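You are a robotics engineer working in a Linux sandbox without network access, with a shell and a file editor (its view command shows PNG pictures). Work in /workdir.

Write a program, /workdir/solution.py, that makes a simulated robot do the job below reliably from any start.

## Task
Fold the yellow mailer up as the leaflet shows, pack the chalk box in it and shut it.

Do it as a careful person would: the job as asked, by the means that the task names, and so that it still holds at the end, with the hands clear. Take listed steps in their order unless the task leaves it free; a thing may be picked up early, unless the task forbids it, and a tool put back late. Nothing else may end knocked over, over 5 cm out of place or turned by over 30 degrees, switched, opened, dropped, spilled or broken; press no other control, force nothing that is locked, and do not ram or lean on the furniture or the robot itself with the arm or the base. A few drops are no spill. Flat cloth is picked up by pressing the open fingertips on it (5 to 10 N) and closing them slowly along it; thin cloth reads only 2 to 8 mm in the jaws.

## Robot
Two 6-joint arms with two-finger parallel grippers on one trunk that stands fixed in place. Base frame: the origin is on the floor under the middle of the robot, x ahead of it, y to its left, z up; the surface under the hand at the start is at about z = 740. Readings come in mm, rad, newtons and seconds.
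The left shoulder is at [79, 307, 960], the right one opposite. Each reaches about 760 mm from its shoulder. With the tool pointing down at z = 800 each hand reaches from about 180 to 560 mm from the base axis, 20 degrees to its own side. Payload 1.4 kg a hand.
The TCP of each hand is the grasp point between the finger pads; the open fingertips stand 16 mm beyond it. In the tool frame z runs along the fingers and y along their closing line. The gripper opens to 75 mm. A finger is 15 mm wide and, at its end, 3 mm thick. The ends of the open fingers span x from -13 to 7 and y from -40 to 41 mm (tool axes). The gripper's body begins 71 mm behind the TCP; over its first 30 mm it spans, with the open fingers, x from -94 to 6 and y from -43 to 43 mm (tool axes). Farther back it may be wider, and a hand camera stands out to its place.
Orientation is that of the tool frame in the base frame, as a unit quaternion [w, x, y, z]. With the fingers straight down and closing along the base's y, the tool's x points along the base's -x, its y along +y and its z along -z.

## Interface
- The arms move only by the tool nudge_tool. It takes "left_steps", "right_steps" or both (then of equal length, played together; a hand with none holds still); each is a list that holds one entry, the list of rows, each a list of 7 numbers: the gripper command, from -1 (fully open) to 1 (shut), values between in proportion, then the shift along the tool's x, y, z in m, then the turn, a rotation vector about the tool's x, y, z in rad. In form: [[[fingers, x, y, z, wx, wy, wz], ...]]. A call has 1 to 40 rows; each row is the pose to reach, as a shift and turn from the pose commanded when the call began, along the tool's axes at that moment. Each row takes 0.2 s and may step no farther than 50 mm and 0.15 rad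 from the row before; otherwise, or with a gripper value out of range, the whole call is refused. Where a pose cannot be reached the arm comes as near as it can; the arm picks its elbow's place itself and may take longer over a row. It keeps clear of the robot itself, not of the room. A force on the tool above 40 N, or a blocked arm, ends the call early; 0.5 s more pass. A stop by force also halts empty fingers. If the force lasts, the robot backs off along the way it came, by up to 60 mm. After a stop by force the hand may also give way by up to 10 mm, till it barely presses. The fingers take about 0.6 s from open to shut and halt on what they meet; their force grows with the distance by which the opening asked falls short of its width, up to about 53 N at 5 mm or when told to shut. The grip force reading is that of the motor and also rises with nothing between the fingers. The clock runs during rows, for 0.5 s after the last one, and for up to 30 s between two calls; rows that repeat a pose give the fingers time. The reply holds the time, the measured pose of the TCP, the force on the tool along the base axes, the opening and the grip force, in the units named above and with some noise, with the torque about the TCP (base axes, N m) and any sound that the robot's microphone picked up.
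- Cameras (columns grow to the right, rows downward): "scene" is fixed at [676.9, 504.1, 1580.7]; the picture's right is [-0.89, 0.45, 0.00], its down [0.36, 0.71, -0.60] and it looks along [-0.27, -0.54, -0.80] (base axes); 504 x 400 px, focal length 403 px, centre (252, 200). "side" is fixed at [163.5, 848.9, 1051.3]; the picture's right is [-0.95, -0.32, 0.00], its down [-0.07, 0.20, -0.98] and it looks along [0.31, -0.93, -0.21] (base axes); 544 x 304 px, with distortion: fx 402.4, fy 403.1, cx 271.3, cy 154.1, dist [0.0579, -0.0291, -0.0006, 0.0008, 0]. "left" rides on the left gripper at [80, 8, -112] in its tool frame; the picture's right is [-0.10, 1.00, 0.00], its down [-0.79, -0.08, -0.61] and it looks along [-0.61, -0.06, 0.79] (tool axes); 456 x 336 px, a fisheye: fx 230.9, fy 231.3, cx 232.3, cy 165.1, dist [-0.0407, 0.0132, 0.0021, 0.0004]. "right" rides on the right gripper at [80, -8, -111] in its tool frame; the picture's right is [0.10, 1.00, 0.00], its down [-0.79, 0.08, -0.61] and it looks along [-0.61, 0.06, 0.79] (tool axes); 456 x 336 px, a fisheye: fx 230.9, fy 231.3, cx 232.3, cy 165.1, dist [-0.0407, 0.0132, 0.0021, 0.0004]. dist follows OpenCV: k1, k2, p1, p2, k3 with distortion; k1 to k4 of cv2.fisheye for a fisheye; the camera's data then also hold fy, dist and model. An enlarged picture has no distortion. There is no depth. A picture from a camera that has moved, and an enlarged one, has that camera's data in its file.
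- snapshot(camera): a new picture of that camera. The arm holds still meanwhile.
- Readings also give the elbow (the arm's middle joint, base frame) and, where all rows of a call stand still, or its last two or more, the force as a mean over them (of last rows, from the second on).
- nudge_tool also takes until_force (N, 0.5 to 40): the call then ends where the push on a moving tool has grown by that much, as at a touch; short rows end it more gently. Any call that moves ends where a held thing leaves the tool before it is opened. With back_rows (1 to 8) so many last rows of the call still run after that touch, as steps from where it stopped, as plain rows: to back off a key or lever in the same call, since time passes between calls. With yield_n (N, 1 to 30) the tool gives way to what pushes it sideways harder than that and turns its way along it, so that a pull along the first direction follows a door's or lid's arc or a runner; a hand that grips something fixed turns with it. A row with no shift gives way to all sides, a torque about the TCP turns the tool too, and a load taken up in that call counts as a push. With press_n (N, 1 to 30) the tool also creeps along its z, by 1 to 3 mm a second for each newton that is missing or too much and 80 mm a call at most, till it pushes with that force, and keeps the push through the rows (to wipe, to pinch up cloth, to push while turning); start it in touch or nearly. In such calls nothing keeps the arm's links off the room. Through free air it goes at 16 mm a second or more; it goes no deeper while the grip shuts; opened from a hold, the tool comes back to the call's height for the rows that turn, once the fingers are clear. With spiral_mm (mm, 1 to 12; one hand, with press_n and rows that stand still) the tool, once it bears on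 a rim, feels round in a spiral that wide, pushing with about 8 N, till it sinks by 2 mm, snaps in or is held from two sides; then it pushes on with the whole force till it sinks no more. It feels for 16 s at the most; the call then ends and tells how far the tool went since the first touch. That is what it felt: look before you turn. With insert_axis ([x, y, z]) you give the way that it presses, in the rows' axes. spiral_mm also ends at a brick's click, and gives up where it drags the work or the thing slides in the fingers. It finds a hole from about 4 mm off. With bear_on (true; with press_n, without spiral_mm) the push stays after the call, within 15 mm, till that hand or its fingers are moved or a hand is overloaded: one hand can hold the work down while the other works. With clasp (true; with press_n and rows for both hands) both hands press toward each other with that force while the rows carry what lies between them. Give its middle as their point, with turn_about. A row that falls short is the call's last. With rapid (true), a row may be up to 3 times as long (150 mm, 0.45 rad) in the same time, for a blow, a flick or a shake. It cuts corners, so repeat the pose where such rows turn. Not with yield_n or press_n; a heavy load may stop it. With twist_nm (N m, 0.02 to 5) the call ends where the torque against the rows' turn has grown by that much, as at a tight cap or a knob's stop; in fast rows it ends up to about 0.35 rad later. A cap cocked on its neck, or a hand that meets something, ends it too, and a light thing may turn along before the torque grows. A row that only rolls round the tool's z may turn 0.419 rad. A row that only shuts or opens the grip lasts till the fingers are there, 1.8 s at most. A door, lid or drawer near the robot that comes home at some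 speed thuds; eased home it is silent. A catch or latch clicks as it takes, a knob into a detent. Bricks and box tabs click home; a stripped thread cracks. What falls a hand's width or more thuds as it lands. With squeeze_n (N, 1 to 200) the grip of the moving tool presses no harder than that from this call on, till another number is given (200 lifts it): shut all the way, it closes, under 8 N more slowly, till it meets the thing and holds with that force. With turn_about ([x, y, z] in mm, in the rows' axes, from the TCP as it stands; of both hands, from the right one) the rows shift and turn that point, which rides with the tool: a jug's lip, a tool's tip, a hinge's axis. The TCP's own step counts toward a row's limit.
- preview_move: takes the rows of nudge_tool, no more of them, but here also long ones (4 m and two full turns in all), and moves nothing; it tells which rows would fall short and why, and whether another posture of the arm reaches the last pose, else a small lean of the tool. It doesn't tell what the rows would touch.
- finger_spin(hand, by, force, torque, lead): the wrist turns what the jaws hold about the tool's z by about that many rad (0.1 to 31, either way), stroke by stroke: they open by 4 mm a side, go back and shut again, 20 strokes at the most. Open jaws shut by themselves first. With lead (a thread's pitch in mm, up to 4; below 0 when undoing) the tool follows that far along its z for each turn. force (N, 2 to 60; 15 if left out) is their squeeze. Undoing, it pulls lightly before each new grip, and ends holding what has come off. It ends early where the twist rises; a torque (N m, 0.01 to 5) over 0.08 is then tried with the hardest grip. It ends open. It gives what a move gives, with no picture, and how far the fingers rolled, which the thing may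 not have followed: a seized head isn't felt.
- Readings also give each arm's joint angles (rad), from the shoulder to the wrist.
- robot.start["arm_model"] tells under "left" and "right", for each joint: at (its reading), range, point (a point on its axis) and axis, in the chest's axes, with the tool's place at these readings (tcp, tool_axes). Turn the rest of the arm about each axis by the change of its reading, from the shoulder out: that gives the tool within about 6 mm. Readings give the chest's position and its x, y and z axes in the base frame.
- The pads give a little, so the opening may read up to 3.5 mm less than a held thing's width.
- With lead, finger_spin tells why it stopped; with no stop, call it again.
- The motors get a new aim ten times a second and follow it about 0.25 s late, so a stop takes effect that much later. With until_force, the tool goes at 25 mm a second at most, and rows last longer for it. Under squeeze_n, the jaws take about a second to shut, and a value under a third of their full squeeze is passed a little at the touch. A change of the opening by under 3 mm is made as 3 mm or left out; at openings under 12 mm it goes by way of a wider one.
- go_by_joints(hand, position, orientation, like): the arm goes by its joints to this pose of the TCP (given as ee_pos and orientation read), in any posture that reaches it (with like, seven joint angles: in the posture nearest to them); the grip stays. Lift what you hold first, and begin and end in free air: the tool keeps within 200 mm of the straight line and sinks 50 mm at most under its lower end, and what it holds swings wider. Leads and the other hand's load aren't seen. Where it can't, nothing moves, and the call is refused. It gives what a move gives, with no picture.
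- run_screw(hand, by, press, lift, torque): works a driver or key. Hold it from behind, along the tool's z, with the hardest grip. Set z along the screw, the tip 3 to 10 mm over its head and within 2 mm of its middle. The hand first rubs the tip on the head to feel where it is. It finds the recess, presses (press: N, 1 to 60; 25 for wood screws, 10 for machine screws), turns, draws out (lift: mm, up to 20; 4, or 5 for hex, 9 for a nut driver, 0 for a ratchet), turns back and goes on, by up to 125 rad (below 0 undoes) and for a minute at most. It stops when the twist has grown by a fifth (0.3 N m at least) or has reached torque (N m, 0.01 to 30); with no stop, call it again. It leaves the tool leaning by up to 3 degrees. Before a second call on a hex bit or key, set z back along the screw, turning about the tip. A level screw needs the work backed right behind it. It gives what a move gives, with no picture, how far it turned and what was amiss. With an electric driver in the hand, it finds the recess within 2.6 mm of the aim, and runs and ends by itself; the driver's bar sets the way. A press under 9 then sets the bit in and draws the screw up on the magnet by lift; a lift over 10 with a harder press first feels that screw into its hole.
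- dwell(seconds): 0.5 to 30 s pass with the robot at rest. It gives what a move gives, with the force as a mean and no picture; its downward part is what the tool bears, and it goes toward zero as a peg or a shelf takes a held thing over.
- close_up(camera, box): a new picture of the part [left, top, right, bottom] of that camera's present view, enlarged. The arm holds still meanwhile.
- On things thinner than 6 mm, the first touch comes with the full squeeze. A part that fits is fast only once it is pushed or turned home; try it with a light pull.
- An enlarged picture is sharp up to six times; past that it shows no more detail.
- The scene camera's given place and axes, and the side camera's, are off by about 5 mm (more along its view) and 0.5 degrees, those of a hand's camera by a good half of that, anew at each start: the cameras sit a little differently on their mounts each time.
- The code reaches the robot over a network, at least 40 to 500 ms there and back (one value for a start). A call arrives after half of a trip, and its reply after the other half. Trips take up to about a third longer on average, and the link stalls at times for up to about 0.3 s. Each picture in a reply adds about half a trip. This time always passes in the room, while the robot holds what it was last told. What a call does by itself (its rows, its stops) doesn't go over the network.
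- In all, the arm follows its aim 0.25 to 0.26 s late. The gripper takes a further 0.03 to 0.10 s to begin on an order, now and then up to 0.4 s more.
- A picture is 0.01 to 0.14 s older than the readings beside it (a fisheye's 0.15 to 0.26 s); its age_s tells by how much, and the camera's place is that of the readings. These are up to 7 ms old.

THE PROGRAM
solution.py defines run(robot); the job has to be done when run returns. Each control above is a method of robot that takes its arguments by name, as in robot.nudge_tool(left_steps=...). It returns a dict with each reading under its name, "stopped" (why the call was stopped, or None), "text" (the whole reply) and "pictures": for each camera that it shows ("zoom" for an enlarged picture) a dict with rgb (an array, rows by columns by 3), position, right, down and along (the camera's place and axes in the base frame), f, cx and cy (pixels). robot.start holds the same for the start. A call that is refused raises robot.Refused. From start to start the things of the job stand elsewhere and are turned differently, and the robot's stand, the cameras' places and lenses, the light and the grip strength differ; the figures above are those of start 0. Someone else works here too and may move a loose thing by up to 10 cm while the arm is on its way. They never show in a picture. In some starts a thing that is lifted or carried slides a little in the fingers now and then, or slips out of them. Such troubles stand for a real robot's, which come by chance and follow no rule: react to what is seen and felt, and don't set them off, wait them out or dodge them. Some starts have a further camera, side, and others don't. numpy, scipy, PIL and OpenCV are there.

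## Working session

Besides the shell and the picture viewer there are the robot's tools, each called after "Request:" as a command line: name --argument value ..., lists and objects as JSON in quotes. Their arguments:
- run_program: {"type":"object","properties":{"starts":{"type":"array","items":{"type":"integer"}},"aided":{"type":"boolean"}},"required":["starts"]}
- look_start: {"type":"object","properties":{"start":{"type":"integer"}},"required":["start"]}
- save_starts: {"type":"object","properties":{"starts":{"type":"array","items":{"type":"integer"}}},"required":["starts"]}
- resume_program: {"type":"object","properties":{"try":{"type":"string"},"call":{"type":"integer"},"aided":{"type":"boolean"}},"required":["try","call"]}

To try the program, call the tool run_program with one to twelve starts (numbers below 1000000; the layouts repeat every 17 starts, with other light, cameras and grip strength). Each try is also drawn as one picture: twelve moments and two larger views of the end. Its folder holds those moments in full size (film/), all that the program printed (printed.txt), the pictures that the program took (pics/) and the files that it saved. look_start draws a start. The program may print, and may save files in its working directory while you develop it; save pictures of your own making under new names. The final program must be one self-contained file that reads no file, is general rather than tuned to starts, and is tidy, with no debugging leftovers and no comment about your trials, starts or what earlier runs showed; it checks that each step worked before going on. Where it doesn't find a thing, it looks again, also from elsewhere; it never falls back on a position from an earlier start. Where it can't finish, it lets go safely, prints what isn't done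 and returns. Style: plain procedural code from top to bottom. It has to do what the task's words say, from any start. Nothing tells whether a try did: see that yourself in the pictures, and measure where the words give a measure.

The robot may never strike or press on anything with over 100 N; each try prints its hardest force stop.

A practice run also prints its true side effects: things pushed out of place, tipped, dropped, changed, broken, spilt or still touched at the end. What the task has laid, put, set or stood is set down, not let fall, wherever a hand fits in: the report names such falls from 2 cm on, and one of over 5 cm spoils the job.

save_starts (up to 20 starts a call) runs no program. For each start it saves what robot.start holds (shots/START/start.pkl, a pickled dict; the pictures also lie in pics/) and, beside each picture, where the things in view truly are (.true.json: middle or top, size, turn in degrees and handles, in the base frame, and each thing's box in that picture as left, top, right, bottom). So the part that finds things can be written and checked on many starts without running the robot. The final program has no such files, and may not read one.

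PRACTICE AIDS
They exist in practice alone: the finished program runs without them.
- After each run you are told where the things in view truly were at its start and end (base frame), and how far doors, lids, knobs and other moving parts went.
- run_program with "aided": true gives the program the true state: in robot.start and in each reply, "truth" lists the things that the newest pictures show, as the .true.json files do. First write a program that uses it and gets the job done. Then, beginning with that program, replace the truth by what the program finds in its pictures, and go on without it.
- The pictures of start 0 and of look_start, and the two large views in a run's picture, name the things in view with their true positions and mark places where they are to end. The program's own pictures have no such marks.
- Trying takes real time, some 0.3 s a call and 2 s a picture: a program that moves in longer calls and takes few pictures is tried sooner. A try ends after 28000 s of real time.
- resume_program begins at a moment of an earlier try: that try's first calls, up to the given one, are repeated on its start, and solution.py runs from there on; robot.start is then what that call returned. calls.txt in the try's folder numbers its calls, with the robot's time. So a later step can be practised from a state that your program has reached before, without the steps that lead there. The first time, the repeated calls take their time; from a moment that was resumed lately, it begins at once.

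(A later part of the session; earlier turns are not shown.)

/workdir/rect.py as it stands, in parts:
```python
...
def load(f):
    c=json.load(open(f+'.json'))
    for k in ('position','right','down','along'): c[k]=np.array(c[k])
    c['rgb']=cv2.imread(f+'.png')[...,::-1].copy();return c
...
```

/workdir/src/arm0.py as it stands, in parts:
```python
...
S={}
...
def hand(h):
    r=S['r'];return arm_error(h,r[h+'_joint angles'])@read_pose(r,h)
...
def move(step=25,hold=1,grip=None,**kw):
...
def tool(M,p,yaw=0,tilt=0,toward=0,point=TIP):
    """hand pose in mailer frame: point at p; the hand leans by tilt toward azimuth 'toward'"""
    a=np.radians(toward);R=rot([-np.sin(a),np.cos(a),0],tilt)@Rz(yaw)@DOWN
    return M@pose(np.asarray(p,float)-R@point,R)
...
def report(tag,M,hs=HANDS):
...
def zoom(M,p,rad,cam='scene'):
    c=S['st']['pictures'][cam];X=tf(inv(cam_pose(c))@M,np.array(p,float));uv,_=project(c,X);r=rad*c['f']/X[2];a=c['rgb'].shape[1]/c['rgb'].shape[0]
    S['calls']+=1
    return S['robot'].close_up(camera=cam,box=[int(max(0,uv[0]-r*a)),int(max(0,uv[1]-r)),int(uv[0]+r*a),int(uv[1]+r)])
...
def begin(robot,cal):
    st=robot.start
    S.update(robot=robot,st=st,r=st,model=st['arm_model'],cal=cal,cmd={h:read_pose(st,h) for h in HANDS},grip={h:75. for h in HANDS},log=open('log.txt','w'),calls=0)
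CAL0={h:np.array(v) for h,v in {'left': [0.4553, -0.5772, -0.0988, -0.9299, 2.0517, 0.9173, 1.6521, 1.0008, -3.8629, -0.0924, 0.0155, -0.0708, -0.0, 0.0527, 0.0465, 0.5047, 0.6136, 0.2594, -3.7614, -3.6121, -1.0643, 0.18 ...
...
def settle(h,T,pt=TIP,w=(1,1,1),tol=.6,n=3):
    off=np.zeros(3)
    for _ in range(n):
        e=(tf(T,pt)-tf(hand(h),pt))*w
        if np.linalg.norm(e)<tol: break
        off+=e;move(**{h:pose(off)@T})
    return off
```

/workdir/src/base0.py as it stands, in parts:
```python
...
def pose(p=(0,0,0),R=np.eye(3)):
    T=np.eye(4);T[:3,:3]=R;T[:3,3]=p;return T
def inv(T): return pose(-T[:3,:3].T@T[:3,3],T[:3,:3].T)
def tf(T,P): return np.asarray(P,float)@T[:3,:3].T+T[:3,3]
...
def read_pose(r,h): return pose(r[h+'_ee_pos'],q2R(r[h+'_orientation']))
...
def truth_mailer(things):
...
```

```bash
cd /workdir; ls; wc -l src/*
```

```text
cal1.py
cal2.py
geo.py
mont.py
pics
rect.py
rect2.py
runs
shots
solution.py
src
start0
t1.py
tab.py
top.py
   90 src/arm0.py
   96 src/base0.py
   25 src/coll.py
   25 src/e1.py
   27 src/e2.py
   47 src/model0.py
  310 total
```

```bash
cd /workdir; cat src/base0.py src/model0.py
```

```text
import numpy as np, cv2, pickle, time
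from scipy.spatial.transform import Rotation as Rot
from scipy.optimize import least_squares
np.set_printoptions(precision=1,suppress=True,linewidth=200)
TABLE=740.
HANDS=('left','right')
DOWN=np.diag([-1.,1,-1])
def unit(v):
    v=np.asarray(v,float);return v/np.linalg.norm(v)
def rotv(w): return cv2.Rodrigues(np.asarray(w,float))[0]
def rot(axis,deg): return rotv(unit(axis)*np.radians(deg))
def Rx(d): return rot([1,0,0],d)
def Ry(d): return rot([0,1,0],d)
def Rz(d): return rot([0,0,1],d)
def logR(R): return Rot.from_matrix(R).as_rotvec()
def pose(p=(0,0,0),R=np.eye(3)):
    T=np.eye(4);T[:3,:3]=R;T[:3,3]=p;return T
def inv(T): return pose(-T[:3,:3].T@T[:3,3],T[:3,:3].T)
def tf(T,P): return np.asarray(P,float)@T[:3,:3].T+T[:3,3]
def about(point,R): return pose(np.asarray(point,float)-R@point,R)
def q2R(q): return Rot.from_quat([q[1],q[2],q[3],q[0]]).as_matrix()
def read_pose(r,h): return pose(r[h+'_ee_pos'],q2R(r[h+'_orientation']))
def fk(model,q,frames=False):
    T=np.eye(4);ax=[];pt=[]
    for i in (0,1,3,4,5,6):
        a=unit(model['axis'][i]);p=np.array(model['point'][i])+[0,0,960]
        ax.append(T[:3,:3]@a);pt.append(tf(T,p))
        T=T@about(p,rotv(a*(q[i]-model['at'][i])))
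    U,_,Vt=np.linalg.svd(np.array(model['tool_axes']).T)
    T=T@pose(np.array(model['tcp'])+[0,0,960],U@Vt)
    return (T,np.array(ax),np.array(pt)) if frames else T
JI=[0,1,3,4,5,6]
def jac(model,q):
    T,ax,pt=fk(model,q,True)
    return T,np.vstack([np.cross(ax,T[:3,3]-pt).T,ax.T])
def ik(model,T,q0,iters=40):
    q=np.array(q0,float);rg=np.array(model['range']);W=np.array([1,1,1,200,200,200.])
    for _ in range(iters):
        F,J=jac(model,q)
        e=np.r_[T[:3,3]-F[:3,3],logR(T[:3,:3]@F[:3,:3].T)]*W
        if np.linalg.norm(e)<.05: break
        J=J*W[:,None];d=np.linalg.solve(J.T@J+25*np.eye(6),J.T@e)
        q[JI]+=d*min(1,.4/np.abs(d).max());q=np.clip(q,rg[:,0],rg[:,1])
    return q,np.linalg.norm(e)
def cam_pose(c):
    U,_,Vt=np.linalg.svd(np.array([c['right'],c['down'],c['along']]).T)
    return pose(c['position'],U@Vt)
def project(c,X):
    x,y,z=X[...,0],X[...,1],X[...,2]
    f=c['f'];fy=c.get('fy',f);m=c.get('model')
    if m=='fisheye':
        r=np.hypot(x,y)+1e-9;th=np.arctan2(r,z);k=c['dist'];t2=th*th
        td=th*(1+t2*(k[0]+t2*(k[1]+t2*(k[2]+t2*k[3]))))
        a,b,ok=td*x/r,td*y/r,th<1.05
    else:
        ok=z>1;z=np.maximum(z,1);a=x/z;b=y/z
        if m=='radial':
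            k=c['dist'];r2=a*a+b*b;g=1+k[0]*r2+k[1]*r2**2+k[4]*r2**3;ok=ok&(r2<1)
            a,b=a*g+2*k[2]*a*b+k[3]*(r2+2*a*a),b*g+k[2]*(r2+2*b*b)+2*k[3]*a*b
    uv=np.stack([c['cx']+f*a-.5,c['cy']+fy*b-.5],-1);h,w=c['rgb'].shape[:2]
    return uv,ok&(uv[...,0]>1)&(uv[...,0]<w-2)&(uv[...,1]>1)&(uv[...,1]<h-2)
def truth_mailer(things):
    LOC={'back wall':([82,0],[56,0]),'front wall':([-81.7,0],[-56,0]),'lid':([162.8,0],[107.9,0]),'tuck flap':([240.8,0],[217.8,0])}
    for n,s in (('left',1),('right',-1)):
        LOC.update({n+' back ear':([80.4,117.7*s],[82.5,93.35*s]),n+' front ear':([-80.4,117.8*s],[-82.5,93.35*s]),n+' inner wall':([0,178.1*s],[0,152.6*s]),n+' outer wall':([0,121.9*s],[0,95.7*s]),n+' wall top':([0,150.3*s],[0,147.8*s]),n+' lid wing':([164.9,106.8*s],[162,87.5*s])})
    T={t['name']:t for t in things};m=T['yellow mailer'];A=[[0,0]];B=[m['centre'][:2]]
    flat=all(abs(t.get('now',0))<2 for n,t in T.items() if n.startswith('yellow'))
    for n,(c,p) in LOC.items():
        t=T.get('yellow mailer '+n)
        if t and flat: A+=[c,p];B+=[t['centre'][:2],t['pivot'][:2]]
        elif t and ('outer' in n or n in('back wall','front wall')): A+=[p];B+=[t['pivot'][:2]]
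    A=np.array(A,float);B=np.array(B,float)
    if len(A)<3: return pose([*m['centre'][:2],TABLE],Rz(m['yaw']+90))
    a=A-A.mean(0);b=B-B.mean(0);th=np.degrees(np.arctan2((a[:,0]*b[:,1]-a[:,1]*b[:,0]).sum(),(a*b).sum()))
    R=Rz(th);return pose([*(B.mean(0)-R[:2,:2]@A.mean(0)),TABLE],R)
def swing(axis,a,b):
    a=a-axis*(a@axis);b=b-axis*(b@axis)
    return np.arctan2(axis@np.cross(a,b),a@b)
def ik(model,T,q0=None):
    if 'home' not in model:
        T0,ax,pt=fk(model,model['at'],True);model['home']=(inv(T0),ax,pt,pt[5]+ax[5]*((pt[4]-pt[5])@ax[5]))
    I0,ax,pt,W0=model['home'];n=ax[1];G=T@I0
    t1=swing(ax[0],np.cross(n,[0,0,1]),tf(G,W0)-pt[0])
    G=about(pt[0],rotv(-t1*ax[0]))@G;z=G[:3,:3]@ax[5]
    level=np.cross(n,ax[4]);level*=np.sign(level@ax[5])
    t5=swing(ax[4],ax[5],n*(z@n)+level*np.sqrt(max(0,1-(z@n)**2)))
    pitch=swing(n,level,z)
    t6=logR((rotv(n*pitch)@rotv(ax[4]*t5)).T@G[:3,:3])@ax[5]
    flat=lambda v:v-n*(v@n)
    reach=flat(tf(G,W0)-rotv(n*pitch)@(W0-pt[3])-pt[1]);a=flat(pt[2]-pt[1]);b=flat(pt[3]-pt[2])
    c=(reach@reach-a@a-b@b)/(2*np.linalg.norm(a)*np.linalg.norm(b));bend=swing(n,a,b)
    t3=np.sign(bend)*np.arccos(np.clip(c,-1,1))-bend
    t2=swing(n,a+rotv(n*t3)@b,reach)
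    q=np.array(model['at'],float);q[JI]+=[t1,t2,t3,pitch-t2-t3,t5,t6];q[6]=(q[6]+np.pi)%(2*np.pi)-np.pi
    rg=np.array(model['range'])[JI];spare=np.minimum(q[JI]-rg[:,0],rg[:,1]-q[JI]).min()
    return q,(-1-abs(c) if abs(c)>1 else spare)
CARD=1.6
def mirror(P,su=1,sv=1): return [(u*su,v*sv) for u,v in P]
def both(half): return half+mirror(half,1,-1)[::-1]
def build_panels():
    P={}
    def add(name,parent,point,axis,outline): P[name]=dict(parent=parent,point=np.array([*point,CARD/2]),axis=np.array([*axis,0.]),outline=np.array(outline,float))
    add('floor',None,(0,0),(1,0),both([(-56,95.6),(56,95.6)]))
    notch=[(-107.2,10.5),(-101.8,9.1),(-98,5.2),(-96.7,0)]
    add('front','floor',(-56,0),(0,1),both([(-56,93.1),(-107.2,93.1)]+notch))
    add('back','floor',(56,0),(0,-1),both([(56,93.1),(107.9,93.1)]))
    add('lid','back',(107.9,0),(0,-1),both([(107.9,87.2),(217.6,87.2)]))
    add('flap','lid',(217.6,0),(0,-1),both([(217.6,82.6),(241,82.6),(249.6,80.9),(256.9,76),(261.8,68.7),(263.5,60)]))
    ear=[(57.8,93.3),(58.5,140.6),(62.2,143.8),(90.2,143.8),(104.3,118.8),(106.2,93.3)]
    for n,s in (('left',1),('right',-1)):
        add(n+' front ear','front',(0,93.3*s),(s,0),mirror(ear,-1,s))
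        add(n+' back ear','back',(0,93.3*s),(s,0),mirror(ear,1,s))
        add(n+' outer','floor',(0,95.6*s),(s,0),mirror([(-56,95.6),(-56,147.2),(56,147.2),(56,95.6)],1,s))
        add(n+' top',n+' outer',(0,147.7*s),(s,0),mirror([(-53.3,147.2),(-53.2,152.6),(53.2,152.6),(53.3,147.2)],1,s))
        add(n+' inner',n+' top',(0,152.6*s),(s,0),mirror([(-53.2,152.6),(-50.6,201.2),(-39.5,201.2),(-38,202.8),(-21.5,202.8),(-20,201.2),(20,201.2),(21.5,202.8),(38,202.8),(39.5,201.2),(50.6,201.2),(53.2,152.6)],1,s))
        add(n+' wing','lid',(0,87.4*s),(s,0),mirror([(110,87.2),(112,96),(117.3,104.7),(124,111.3),(132,117.5),(156,130.1),(196.6,130.1),(212,87.2)],1,s))
    return P
PANELS=build_panels()
def panel_frames(M,ang):
    F={}
    for n,p in PANELS.items():
        F[n]=M if p['parent'] is None else F[p['parent']]@about(p['point'],rotv(p['axis']*np.radians(ang.get(n,0))))
    return F
def outline_samples(P,step=4.):
    area=np.sum(P[:,0]*np.roll(P[:,1],-1)-P[:,1]*np.roll(P[:,0],-1));pts=[];tan=[]
    for a,b in zip(P,np.roll(P,-1,0)):
        L=np.linalg.norm(b-a)
        if L<1e-6: continue
        n=max(1,int(round(L/step)))
        for k in range(n): pts.append(a+(b-a)*(k+.5)/n);tan.append((b-a)/L*np.sign(area))
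    return np.array(pts),np.array(tan)
for p in PANELS.values():
    p['pts'],t=outline_samples(p['outline']);p['tan']=t;p['out']=np.c_[t[:,1],-t[:,0]]
def lift(P,z): return np.c_[P,np.full(len(P),z)]
def yellowness(rgb):
    f=rgb.astype('f4');return (f[...,0]+f[...,1])/2-f[...,2]
def sample(img,uv): return cv2.remap(img,uv[...,0].astype('f4'),uv[...,1].astype('f4'),cv2.INTER_LINEAR,borderMode=cv2.BORDER_REPLICATE)
def draw_model(c,C,M,ang,scale=2):
    im=cv2.resize(c['rgb'],None,fx=scale,fy=scale,interpolation=cv2.INTER_CUBIC);F=panel_frames(M,ang)
    for n,p in PANELS.items():
        uv,ok=project(c,tf(inv(C)@F[n],lift(p['pts'],CARD)))
        for x,y in uv[ok]: cv2.circle(im,(int((x+.5)*scale),int((y+.5)*scale)),1,(255,0,0),-1)
    return im
```

```bash
cd /workdir; cat src/arm0.py src/e2.py src/coll.py
```

```text
def grav(model,q):
    T,ax,pt=fk(model,q,True)
    coms=[(pt[1]+pt[2])/2,(pt[2]+pt[3])/2,(pt[3]+pt[4])/2,(pt[4]+pt[5])/2,tf(T,[-40,0,-85])];m=[1.47,.98,.47,.4,.65]
    tau=np.zeros(6)
    for k,(c,mm) in enumerate(zip(coms,m)):
        d=c-pt[:k+2];tau[:k+2]+=-9.81*mm/1000*(ax[:k+2,0]*d[:,1]-ax[:k+2,1]*d[:,0])
    return tau
S={}
def arm_error(h,q,x=None):
    x=S['cal'][h] if x is None else x;model=S['model'][h]
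    q2=np.array(q,float);q2[JI]+=np.radians(x[:6]+x[12:18]*grav(model,q))
    B=about([60,300 if h=='left' else -300,920],rotv(np.radians(x[21:24])))@pose(x[18:21])
    return B@fk(model,q2)@inv(fk(model,q))
def hand(h):
    r=S['r'];return arm_error(h,r[h+'_joint angles'])@read_pose(r,h)
def to_read(h,T,q):
    for _ in range(2):
        Tr=inv(arm_error(h,q))@T;q,e=ik(S['model'][h],Tr,q)
    return Tr,q,e
def mix(A,B,t):
    return pose(A[:3,3]+t*(B[:3,3]-A[:3,3]),A[:3,:3]@rotv(t*logR(A[:3,:3].T@B[:3,:3])))
def gap(A,B): return np.linalg.norm(A[:3,3]-B[:3,3]),np.linalg.norm(logR(A[:3,:3].T@B[:3,:3]))
def log(*a):
    print(*a,file=S['log'],flush=True)
def jaw(mm): return 1-2*mm/75.
def move(step=25,hold=1,grip=None,**kw):
    paths={h:kw.pop(h) for h in HANDS if h in kw};grip=grip or {};W={}
    for h,P in paths.items():
        P=[P] if isinstance(P,np.ndarray) else P;q=S['r'][h+'_joint angles'];W[h]=[S['cmd'][h]]
        for T in P:
            Tr,q,e=to_read(h,T,q);W[h].append(Tr)
            if e<0: log("UNREACH",h,e,q)
    m=max(len(w) for w in W.values());rows={h:[] for h in W}
    for h in W: W[h]+=[W[h][-1]]*(m-len(W[h]))
    for i in range(1,m):
        n=int(max(max(gap(W[h][i-1],W[h][i])[0]/step,gap(W[h][i-1],W[h][i])[1]/.13) for h in W))+1
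        for h in W: rows[h]+=[mix(W[h][i-1],W[h][i],k/n) for k in range(1,n+1)]
    for h in W: rows[h]+=[rows[h][-1]]*hold
    S['grip'].update(grip);N=len(rows[h])
    for a in range(0,N,40):
        args={}
        for h in W:
            I=inv(S['cmd'][h]);args[h+'_steps']=[[[float(v) for v in (jaw(S['grip'][h]),*((I@T)[:3,3]/1000),*logR((I@T)[:3,:3]))] for T in rows[h][a:a+40]]]
        r=S['r']=S['robot'].nudge_tool(**args,**kw);S['calls']+=1
        for h in W:
            S['cmd'][h]=rows[h][a:a+40][-1]
            if any(k.startswith(h+' hand') for k in r): log('NOTE',[(k,r[k]) for k in r if k.startswith(h+' hand')]);S['cmd'][h]=read_pose(r,h)
        if r['stopped']:
            log('STOP',r['stopped'])
            for h in HANDS: S['cmd'][h]=read_pose(r,h)
            break
    return r
TIP=np.array([0,0,16.])
def tool(M,p,yaw=0,tilt=0,toward=0,point=TIP):
    """hand pose in mailer frame: point at p; the hand leans by tilt toward azimuth 'toward'"""
    a=np.radians(toward);R=rot([-np.sin(a),np.cos(a),0],tilt)@Rz(yaw)@DOWN
    return M@pose(np.asarray(p,float)-R@point,R)
def angles(things):
    return {t['name'][14:]:t['now'] for t in things if 'now' in t and t['name'].startswith('yellow')}
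def report(tag,M,hs=HANDS):
    r=S['r'];o=[f"{S['calls']} {tag}"]
    for h in hs:
        o.append(f"{h[0].upper()} tip{tf(inv(M)@hand(h),TIP)} lag{S['cmd'][h][:3,3]-read_pose(r,h)[:3,3]} F{np.array(r.get(h+'_mean force',r[h+'_ft_force']))@M[:3,:3]}")
    if 'truth' in r:
        o.append(' '.join(f"{''.join(w[0] for w in k.split())}={v:.0f}" for k,v in sorted(angles(r['truth']).items()) if abs(v)>.5))
        m=[t for t in r['truth'] if t['name']=='yellow mailer']
        if m: o.append(f"M{tf(inv(M),m[0]['centre'])} y{m[0]['yaw']} t{m[0]['tilt']}")
    o+= [f'{k}:{r[k]}' for k in r if 'sound' in k or 'heard' in k]
    log(' | '.join(o))
def zoom(M,p,rad,cam='scene'):
    c=S['st']['pictures'][cam];X=tf(inv(cam_pose(c))@M,np.array(p,float));uv,_=project(c,X);r=rad*c['f']/X[2];a=c['rgb'].shape[1]/c['rgb'].shape[0]
    S['calls']+=1
    return S['robot'].close_up(camera=cam,box=[int(max(0,uv[0]-r*a)),int(max(0,uv[1]-r)),int(uv[0]+r*a),int(uv[1]+r)])
def snap(cam):
    S['calls']+=1;return S['robot'].snapshot(camera=cam)
def begin(robot,cal):
    st=robot.start
    S.update(robot=robot,st=st,r=st,model=st['arm_model'],cal=cal,cmd={h:read_pose(st,h) for h in HANDS},grip={h:75. for h in HANDS},log=open('log.txt','w'),calls=0)
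CAL0={h:np.array(v) for h,v in {'left': [0.4553, -0.5772, -0.0988, -0.9299, 2.0517, 0.9173, 1.6521, 1.0008, -3.8629, -0.0924, 0.0155, -0.0708, -0.0, 0.0527, 0.0465, 0.5047, 0.6136, 0.2594, -3.7614, -3.6121, -1.0643, 0.1837, -0.558, -0.0126], 'right': [0.2749, -0.2823, -0.156, 1.6544, 0.2893, -1.7881, -1.3439, -0.2029, -0.7591, 0.0277, 0.0646, 0.0813, -0.0, 0.0439, 0.1165, 0.4939, 1.1606, 0.1124, 8.6986, 3.3726, -6.7242, -0.1862, -1.0245, 0.0077]}.items()}

def hzoom(h,pt,rad=30):
    c=S['st']['pictures'][h];X=inv(read_pose(S['st'],h))@cam_pose(c);uv,_=project(c,tf(inv(X),np.array(pt,float)));S['calls']+=1
    return S['robot'].close_up(camera=h,box=[int(uv[0]-rad*1.36),int(uv[1]-rad),int(uv[0]+rad*1.36),int(uv[1]+rad)])
def settle(h,T,pt=TIP,w=(1,1,1),tol=.6,n=3):
    off=np.zeros(3)
    for _ in range(n):
        e=(tf(T,pt)-tf(hand(h),pt))*w
        if np.linalg.norm(e)<tol: break
        off+=e;move(**{h:pose(off)@T})
    return off
def run(robot):
    begin(robot,CAL0);M=truth_mailer(robot.start['truth'])
    R=lambda p:tool(M,p,yaw=0,tilt=30,toward=-90)
    move(right=R([-40,-75,60]),grip=dict(right=0))
    move(right=R([-40,-75,5]));move(right=R([-40,-75,-28]),step=10);report('hold',M,())
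    pt=np.array([0,37.5,16])
    L=lambda p:tool(M,p,yaw=0,tilt=6,toward=90,point=pt)
    def rep(t):
        report(t+' f%s'%tf(inv(M)@hand('left'),pt),M,())
    arc=lambda a,r:L([-76,93.3+r*np.cos(np.radians(a)),.8+r*np.sin(np.radians(a))])
    move(left=L([-76,146,100]),grip=dict(left=75));snap('left')
    for pre in (12,18):
        M=truth_mailer(S['r']['truth'])
        move(left=L([-76,146,8]),step=20);o=pose(settle('left',L([-76,146,8]),pt,(1,1,0)))
        move(left=o@L([-76,146,-3]),step=5);rep('landed')
        move(left=o@L([-76,144-pre,-1]),step=3);rep('push');hzoom('left',pt)
        for z in (4,8,16): move(left=o@L([-76,144-pre-z/8,z]),step=1);rep('lift')
        if angles(S['r']['truth']).get('left front ear',0)>3: break
    else: return
    a0=24
    for a1 in (50,75,100,125,150):
        move(left=[arc(a,40) for a in np.arange(a0+8,a1+1,8)]+[arc(a1,40)],step=8);rep('arc %d'%a1)
        a0=max(a1-70,10)
        move(left=[arc(a,40) for a in np.arange(a1-12,a0-1,-12)],step=12);rep('back')
        S['r']=S['robot'].dwell(seconds=3.);rep('3s')
    S['r']=S['robot'].dwell(seconds=10.);rep('10s')
    snap('left')
from scipy.spatial import cKDTree
def _box(x,y,z,s=5.):
    g=[np.linspace(a,b,max(2,int((b-a)/s)+1)) for a,b in (x,y,z)];P=np.stack(np.meshgrid(*g),-1).reshape(-1,3)
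    return P[np.any([np.isclose(P[:,i],v) for i,r in enumerate((x,y,z)) for v in r],0)]
def _cyl(a,b,r,s=6.):
    a=np.array(a,float);b=np.array(b,float);d=unit(b-a);e=unit(np.cross(d,[.3,.5,.8]));f=np.cross(d,e);t=np.linspace(0,6.28,int(6.28*r/s)+2)
    ring=np.outer(np.cos(t),e)+np.outer(np.sin(t),f)
    return np.vstack([p+r*ring for p in np.linspace(a,b,int(np.linalg.norm(b-a)/s)+2)]+[p+k*r*ring for p in (a,b) for k in (.3,.65)])
def finger_pts(op,s=2.):
    out=[]
    for z in np.arange(16,-59,-s):
        x0=np.interp(-z,[-16,0,20,33,42,50],[-6,-20,-38,-55,-72,-97]);th=np.interp(-z,[-16,0,12,20,40,50],[2.5,4.5,6.5,10,18,22])
        for x in np.linspace(x0,5.5,int((5.5-x0)/(s*1.5))+2):
            for sg in (1,-1): out+=[(x,sg*op/2,z),(x,sg*(op/2+th),z)]
    return np.array(out)
def gripper_pts(h,op,s=2.):
    y=8 if h=='left' else -8;w=max(43,op/2+24)
    return np.vstack([finger_pts(op,s),_box((-100,6),(-w,w),(-72,-58)),_box((-92,-2),(-42,42),(-84,-72)),_cyl((-44,0,-84),(-44,0,-195),29),_box((-95,-72),(-15,15),(-108,-84)),_box((-16,75),(y-6,y+6),(-127,-118)),_cyl((87,y-13,-120),(87,y+13,-120),15)])
def arm_pts(model,h,T,op,s=2.):
    q,sp=ik(model,T);_,ax,pt=fk(model,q,True);W=tf(T,[-44,0,-166.4]);o=unit(pt[4]-W)
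    return np.vstack([tf(T,gripper_pts(h,op,s)),_cyl(W+o*20,W+o*80,31),_cyl(pt[3]-ax[3]*35,pt[3]+ax[3]*35,32),_cyl(pt[3],W+o*50,25),_cyl(pt[2],pt[3],34,9)]),q,sp
def clearance(model,TL,opL,TR,opR):
    A,ql,sl=arm_pts(model['left'],'left',TL,opL,4);B,qr,sr=arm_pts(model['right'],'right',TR,opR,4)
    d,i=cKDTree(A).query(B);k=d.argmin()
    return d[k],tf(inv(TL),A[i[k]]),tf(inv(TR),B[k]),sl,sr,min(A[:,2].min(),B[:,2].min())-TABLE
```

View /workdir/start0/pics/000_scene.png

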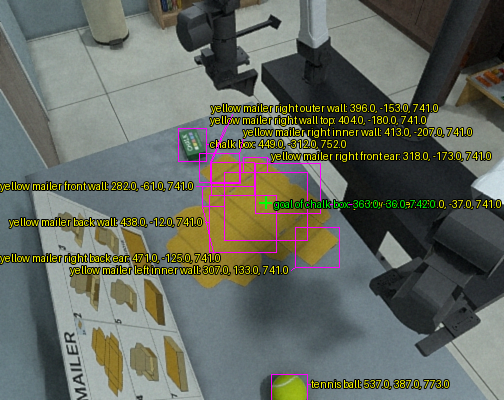

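```bash
cd /workdir; ls runs runs/013_start0 runs/013_start0/*; cat runs/013_start0/log.txt; python3 -c "
import json
t=json.load(open('shots/0/pics/000_scene.true.json')) if __import__('os').path.exists('shots/0/pics/000_scene.true.json') else None
print(t)
"; ls shots/0 shots/0/pics
```

```text
runs/013_start0/calls.txt
runs/013_start0/film.png
runs/013_start0/log.txt
runs/013_start0/printed.txt
runs/013_start0/solution.py

runs:
002_start4
003_start0
004_start3
005_start0
005_start9
006_start0
007_start0
008_start0
009_start0
010_start0
011_start0
012_start0
013_start0

runs/013_start0:
calls.txt
film
film.png
log.txt
pics
printed.txt
solution.py

runs/013_start0/film:
00_0s.png
01_6s.png
02_18s.png
03_24s.png
04_30s.png
05_37s.png
06_52s.png
07_57s.png
08_64s.png
09_70s.png
10_89s.png
11_89s.png

runs/013_start0/pics:
000_left.json
000_left.png
000_right.json
000_right.png
000_scene.json
000_scene.png
000_side.json
000_side.png
006_left.json
006_left.png
015_zoom.json
015_zoom.png
025_zoom.json
025_zoom.png
053_left.json
053_left.png
3 hold |  | M[0.5 0.6 1. ] y-73.0 t0
10 landed f[-75.2 144.6   0.5] |  | M[0.6 0.7 1. ] y-73.0 t0
11 push f[-76.2 143.3   0.7] |  | M[0.6 0.7 1. ] y-73.0 t0
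13 lift f[-77.2 142.9   0.9] |  | M[-0.4  1.   1. ] y-73.0 t0
14 lift f[-77.1 142.9   4. ] | lfe=4 | M[-0.4  1.   1. ] y-73.0 t0
15 lift f[-76.2 137.4  12. ] |  | M[-0.4  1.   1. ] y-73.0 t0
18 landed f[-74.7 144.5   0.5] |  | M[-0.3  0.1  1. ] y-73.0 t0
19 push f[-76.1 142.5   0.6] |  | M[-0.3  0.1  1. ] y-73.0 t0
21 lift f[-77.8 142.5   1.4] | lfe=1 | M[0. 1. 1.] y-72.0 t0
22 lift f[-78.2 142.    3.9] | lfe=4 | M[-0.9  1.3  1. ] y-72.0 t0
23 lift f[-78.7 141.1  11.6] | lfe=12 | M[-0.9  1.3  1. ] y-72.0 t0
24 arc 50 f[-74.9 122.3  28.9] | lfe=2 | M[-0.9  1.3  1. ] y-72.0 t0
25 back f[-75.1 131.   11.5] | lfe=2 | M[-0.9  1.3  1. ] y-72.0 t0
25 3s f[-75.1 131.1  11.5] | lfe=2 | M[-0.9  1.3  1. ] y-72.0 t0
26 arc 75 f[-75.  105.1  39.1] | lfe=2 | M[-0.9  1.3  1. ] y-72.0 t0
27 back f[-75.6 131.   12. ] | lfe=2 | M[-0.9  1.3  1. ] y-72.0 t0
27 3s f[-75.7 131.1  12. ] | lfe=2 | M[-0.9  1.3  1. ] y-72.0 t0
28 arc 100 f[-75.4  87.4  41.4] | lfe=2 | M[-0.6  2.3  1. ] y-72.0 t0
29 back f[-75.1 124.4  25.3] | lfe=2 | M[-0.6  2.3  1. ] y-72.0 t0
29 3s f[-75.2 124.5  25.3] | lfe=2 | M[-0.6  2.3  1. ] y-72.0 t0
30 arc 125 f[-75.5  71.3  34.2] | lfe=2 | M[-0.6  2.3  1. ] y-72.0 t0
31 back f[-76.5 110.5  35.2] | lfe=2 | M[-0.6  2.3  1. ] y-72.0 t0
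31 3s f[-76.5 110.6  35.2] | lfe=2 | M[-0.6  2.3  1. ] y-72.0 t0
32 arc 150 f[-75.4  60.   22.4] | lfe=2 | M[-0.6  2.3  1. ] y-72.0 t0
33 back f[-76.   93.6  39. ] | lfe=2 | M[-0.6  2.3  1. ] y-72.0 t0
33 3s f[-75.9  93.7  39. ] | lfe=2 | M[-0.3  3.2  1. ] y-72.0 t0
33 10s f[-75.9  93.8  39.1] | lfe=2 | M[-0.3  3.2  1. ] y-72.0 t0
{'time_s': 0.0, 'things': [{'name': 'yellow mailer', 'centre': [360.0, -37.0, 741.0], 'size': [191.0, 112.0, 2.0], 'yaw': -73.0, 'tilt': 0, 'foot_top_z': [740.0, 742.0], 'box': [224, 172, 307, 240]}, {'name': 'chalk box', 'centre': [449.0, -312.0, 752.0], 'size': [100.0, 52.0, 24.0], 'yaw': -96.0, 'tilt': 0, 'foot_top_z': [740.0, 764.0], 'box': [178, 128, 206, 161]}, {'name': 'yellow mailer inside', 'top': [363.0, -36.0, 742.0], 'size': [152.0, 86.0], 'yaw': -73.0}, {'name': 'yellow mailer right front ear', 'centre': [318.0, -173.0, 741.0], 'handles': [[327.0, -191.0, 741.0]], 'moves': 'turns', 'axis': [-0.95, -0.3, 0.0], 'pivot': [309.0, -151.0, 741.0], 'now': -0.0, 'shut_open': [90.0, 0.0], 'box': [243, 157, 267, 172]}, {'name': 'bed knob', 'centre': [284.0, 565.0, 753.0], 'size': [26.0, 26.0, 25.0], 'yaw': 90.0, 'tilt': 0, 'foot_top_z': [740.0, 765.0]}, {'name': 'yellow mailer right inner wall', 'centre': [413.0, -207.0, 741.0], 'handles': [[418.0, -224.0, 741.0]], 'moves': 'turns', 'axis': [-0.95, -0.3, 0.0], 'pivot': [405.0, -183.0, 741.0], 'now': 0.0, 'shut_open': [90.0, 0.0], 'box': [199, 153, 239, 182]}, {'name': 'yellow mailer right wall top', 'centre': [404.0, -180.0, 741.0], 'moves': 'turns', 'axis': [-0.95, -0.3, 0.0], 'pivot': [404.0, -178.0, 741.0], 'now': 0.0, 'shut_open': [90.0, 0.0], 'box': [210, 162, 240, 183]}, {'name': 'yellow mailer right outer wall', 'centre': [396.0, -153.0, 741.0], 'moves': 'turns', 'axis': [-0.95, -0.3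, 0.0], 'pivot': [388.0, -128.0, 741.0], 'now': 0.0, 'shut_open': [90.0, 0.0], 'box': [211, 162, 254, 195]}, {'name': 'bed knob', 'centre': [324.0, 615.0, 753.0], 'size': [26.0, 26.0, 25.0], 'yaw': 90.0, 'tilt': 0, 'foot_top_z': [740.0, 765.0]}, {'name': 'yellow mailer front wall', 'centre': [282.0, -61.0, 741.0], 'moves': 'turns', 'axis': [-0.3, 0.95, 0.0], 'pivot': [306.0, -53.0, 741.0], 'now': 0.0, 'shut_open': [90.0, 0.0], 'box': [255, 163, 320, 213]}, {'name': 'tennis ball', 'centre': [537.0, 387.0, 773.0], 'size': [66.0, 66.0, 66.0], 'yaw': 82.0, 'tilt': 0, 'foot_top_z': [740.0, 806.0], 'box': [271, 374, 307, 400]}, {'name': 'yellow mailer right back ear', 'centre': [471.0, -125.0, 741.0], 'handles': [[474.0, -145.0, 741.0]], 'moves': 'turns', 'axis': [-0.95, -0.3, 0.0], 'pivot': [466.0, -101.0, 741.0], 'now': 0.0, 'shut_open': [90.0, 0.0], 'box': [202, 186, 224, 206]}, {'name': 'crown board', 'centre': [474.0, 575.0, 744.0], 'size': [48.0, 196.0, 9.0], 'yaw': -89.0, 'tilt': 0, 'foot_top_z': [740.0, 749.0]}, {'name': 'shelf divider', 'centre': [314.0, 690.0, 767.0], 'size': [44.0, 10.0, 54.0], 'yaw': -85.0, 'tilt': 0, 'foot_top_z': [740.0, 793.0]}, {'name': 'yellow mailer back wall', 'centre': [438.0, -12.0, 741.0], 'moves': 'turns', 'axis': [0.3, -0.95, 0.0], 'pivot': [413.0, -20.0, 741.0], 'now': -0.0, 'shut_open': [90.0, 0.0], 'box': [209, 195, 276, 252]}, {'name': 'yellow mailer left inner wall', 'centre': [307.0, 133.0, 741.0], 'handles': [[301.0, 150.0, 741.0]], 'moves': 'turns', 'axis': [0.95, 0.3, 0.0], 'pivot': [314.0, 109.0, 741.0], 'now': 0.0, 'shut_open': [90.0, 0.0], 'box': [295, 227, 339, 267]}]}
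shots/0:
pics
start.pkl

shots/0/pics:
000_left.json
000_left.png
000_left.true.json
000_right.json
000_right.png
000_right.true.json
000_scene.json
000_scene.png
000_scene.true.json
000_side.json
000_side.png
000_side.true.json
```

```bash
cd /workdir; cat src/e1.py; cat > src/e3.py <<'E'
def run(robot):
    begin(robot,CAL0);M=truth_mailer(robot.start['truth'])
    R=lambda p:tool(M,p,yaw=0,tilt=30,toward=-90)
    move(right=R([0,-65,60]),grip=dict(right=0))
    move(right=R([0,-65,5]));move(right=R([0,-65,-28]),step=10);report('hold',M,())
    pt=np.array([0,37.5,16])
    L=lambda p,t=20:tool(M,p,yaw=0,tilt=t,toward=90,point=pt)
    def rep(t): report(t+' f%s lag%s'%(tf(inv(M)@hand('left'),pt),(S['cmd']['left'][:3,3]-read_pose(S['r'],'left')[:3,3])@M[:3,:3]),M,())
    move(left=L([0,203.5,100]),grip=dict(left=75))
    move(left=L([0,203.5,8]),step=20);o=pose(settle('left',L([0,203.5,8]),pt,(1,1,0)))
    move(left=o@L([0,203.5,-3]),step=5);rep('landed')
    move(left=o@L([0,187,-1]),step=3);rep('push')
    for z in (8,16,24): move(left=o@L([0,187-z/8,z]),step=1.5);rep('lift')
    move(left=o@L([0,184,24],45),step=3);rep('tilt')
    move(left=L([0,165,22],45),step=3);rep('in')
    zoom(M,[0,150,20],110,'side')
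    move(left=L([0,140,18],45),step=3);rep('in')
    arc=lambda a,r:L([0,95.6+r*np.cos(np.radians(a)),.8+r*np.sin(np.radians(a))],45 if a<70 else 45-(a-70)*.3)
    a0=24
    for a1 in (30,45,60):
        move(left=[arc(a,42) for a in np.arange(a0+4,a1+1,8)]+[arc(a1,42)],step=8);rep('arc %d'%a1)
        a0=max(a1-45,8)
        move(left=[arc(a,42) for a in np.arange(a1-12,a0-1,-12)],step=12);rep('back')
        S['r']=S['robot'].dwell(seconds=3.);rep('3s')
    zoom(M,[0,150,20],110,'side')
E
sed -i 's/={v:.0f}" for k,v/={v:.1f}" for k,v/' src/arm0.py
cat src/base0.py src/model0.py src/arm0.py src/e3.py > solution.py
```

```text
def run(robot):
    st=robot.start;M=truth_mailer(st['truth']);data=[]
    cmd={h:read_pose(st,h) for h in HANDS};q={h:st[h+'_joint angles'] for h in HANDS}
    def go(h,T,g):
        D=inv(cmd[h])@T;d=D[:3,3];w=logR(D[:3,:3])
        n=int(max(np.linalg.norm(d)/30,np.linalg.norm(w)/0.12,1))+1
        rows=[[g,*(d*k/n/1000),*(w*k/n)] for k in list(range(1,n+1))+[n]*2]
        r=robot.nudge_tool(**{h+'_steps':[[list(map(float,x)) for x in rows]]})
        cmd[h]=T;q[h]=r[h+'_joint angles']
        if any('reach' in k for k in r): print('short',h);cmd[h]=read_pose(r,h)
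        return r
    rng=np.random.default_rng(1)
    home={h:pose([300,330*s,980],DOWN) for h,s in (('left',1),('right',-1))}
    for h in HANDS: go(h,home[h],1)
    for h,s in (('left',1),('right',-1)):
        k=0
        while k<14:
            p=tf(M,[rng.uniform(-40,160),rng.uniform(-60,140)*s,rng.uniform(60,220)])
            R=Rz(rng.uniform(-100,30)*s)@Rx(rng.uniform(-30,30))@Ry(rng.uniform(-35,15))@DOWN
            T=pose(p,R);qq,e=ik(st['arm_model'][h],T,q[h])
            if e>1 or abs(qq[6])>1.9 or abs(qq[4])>1.45 or tf(T,[90,0,-120])[0]<200: continue
            k+=1;r=go(h,T,1 if k%2 else -1);s2=robot.snapshot(camera=h)
            data.append(dict(h=h,cmd=T,r=r,s=s2))
        go(h,home[h],1)
    pickle.dump(dict(M=M,st=st,data=data),open('cal.pkl','wb'))
```

Request:
run_program --starts '[0]' --aided true

```text
start 0: the program ran to its end; ended at 51 s after 26 calls; force stops 0; side effects: present is still touched; picture: runs/014_start0/film.png
truly, at the start (base frame, mm): yellow mailer middle [360.0, -37.0, 741.0], turned -73.0 degrees; chalk box middle [449.0, -312.0, 752.0], turned -96.0 degrees; yellow mailer inside top [363.0, -36.0, 742.0], turned -73.0 degrees; yellow mailer right front ear middle [318.0, -173.0, 741.0], turned to -0.0 degrees (shut 90.0, open 0.0); bed knob middle [284.0, 565.0, 753.0], turned 90.0 degrees; yellow mailer right inner wall middle [413.0, -207.0, 741.0], turned to 0.0 degrees (shut 90.0, open 0.0); yellow mailer right wall top middle [404.0, -180.0, 741.0], turned to 0.0 degrees (shut 90.0, open 0.0); yellow mailer right outer wall middle [396.0, -153.0, 741.0], turned to 0.0 degrees (shut 90.0, open 0.0); bed knob middle [324.0, 615.0, 753.0], turned 90.0 degrees; yellow mailer front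 wall middle [282.0, -61.0, 741.0], turned to 0.0 degrees (shut 90.0, open 0.0); tennis ball middle [537.0, 387.0, 773.0], turned 82.0 degrees; yellow mailer right back ear middle [471.0, -125.0, 741.0], turned to 0.0 degrees (shut 90.0, open 0.0); crown board middle [474.0, 575.0, 744.0], turned -89.0 degrees; shelf divider middle [314.0, 690.0, 767.0], turned -85.0 degrees; yellow mailer back wall middle [438.0, -12.0, 741.0], turned to -0.0 degrees (shut 90.0, open 0.0); yellow mailer left inner wall middle [307.0, 133.0, 741.0], turned to 0.0 degrees (shut 90.0, open 0.0)
truly, at the end (base frame, mm): yellow mailer middle [360.0, -35.0, 741.0], turned -73.0 degrees; chalk box middle [449.0, -312.0, 752.0], turned -96.0 degrees; yellow mailer inside top [364.0, -34.0, 742.0], turned -73.0 degrees; yellow mailer right outer wall middle [396.0, -152.0, 741.0], turned to 0.0 degrees (shut 90.0, open 0.0); yellow mailer left outer wall middle [323.0, 81.0, 741.0], turned to -0.0 degrees (shut 90.0, open 0.0); yellow mailer left wall top middle [315.0, 108.0, 741.0], turned to -0.0 degrees (shut 90.0, open 0.0); yellow mailer right wall top middle [404.0, -179.0, 741.0], turned to -0.0 degrees (shut 90.0, open 0.0); yellow mailer left inner wall middle [307.0, 135.0, 741.0], turned to -0.0 degrees (shut 90.0, open 0.0); yellow mailer right front ear middle [318.0, -172.0, 741.0], turned to 0.0 degrees (shut 90.0, open 0.0); yellow mailer right back ear middle [472.0, -124.0, 741.0], turned to 0.0 degrees (shut 90.0, open 0.0); yellow mailer left front ear middle [248.0, 53.0, 741.0], turned to -0.0 degrees (shut 90.0, open 0.0); yellow mailer left back ear middle [402.0, 101.0, 741.0], turned to -0.0 degrees (shut 90.0, open 0.0); yellow mailer right inner wall middle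 [413.0, -206.0, 741.0], turned to -0.0 degrees (shut 90.0, open 0.0); yellow mailer front wall middle [282.0, -60.0, 741.0], turned to 0.0 degrees (shut 90.0, open 0.0); yellow mailer back wall middle [438.0, -11.0, 741.0], turned to 0.0 degrees (shut 90.0, open 0.0); yellow mailer right lid wing middle [549.0, -88.0, 741.0], turned to 0.0 degrees (shut 90.0, open 0.0)
truly, parts that move: yellow mailer right front ear turns from 90 (shut) to 0 (open) degrees: -0 at the start, -0 to -0 on the way, 0 at the end; yellow mailer right inner wall turns from 90 (shut) to 0 (open) degrees: 0 at the start, 0 to 0 on the way, -0 at the end; yellow mailer right wall top turns from 90 (shut) to 0 (open) degrees: 0 at the start, 0 to 0 on the way, -0 at the end; yellow mailer right outer wall turns from 90 (shut) to 0 (open) degrees: 0 at the start, 0 to 0 on the way, 0 at the end; yellow mailer front wall turns from 90 (shut) to 0 (open) degrees: 0 at the start, 0 to 0 on the way, 0 at the end; yellow mailer right back ear turns from 90 (shut) to 0 (open) degrees: 0 at the start, 0 to 0 on the way, 0 at the end; yellow mailer back wall turns from 90 (shut) to 0 (open) degrees: -0 at the start, -0 to -0 on the way, 0 at the end; yellow mailer left inner wall turns from 90 (shut) to 0 (open) degrees: 0 at the start, 0 to 0 on the way, -0 at the end
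```

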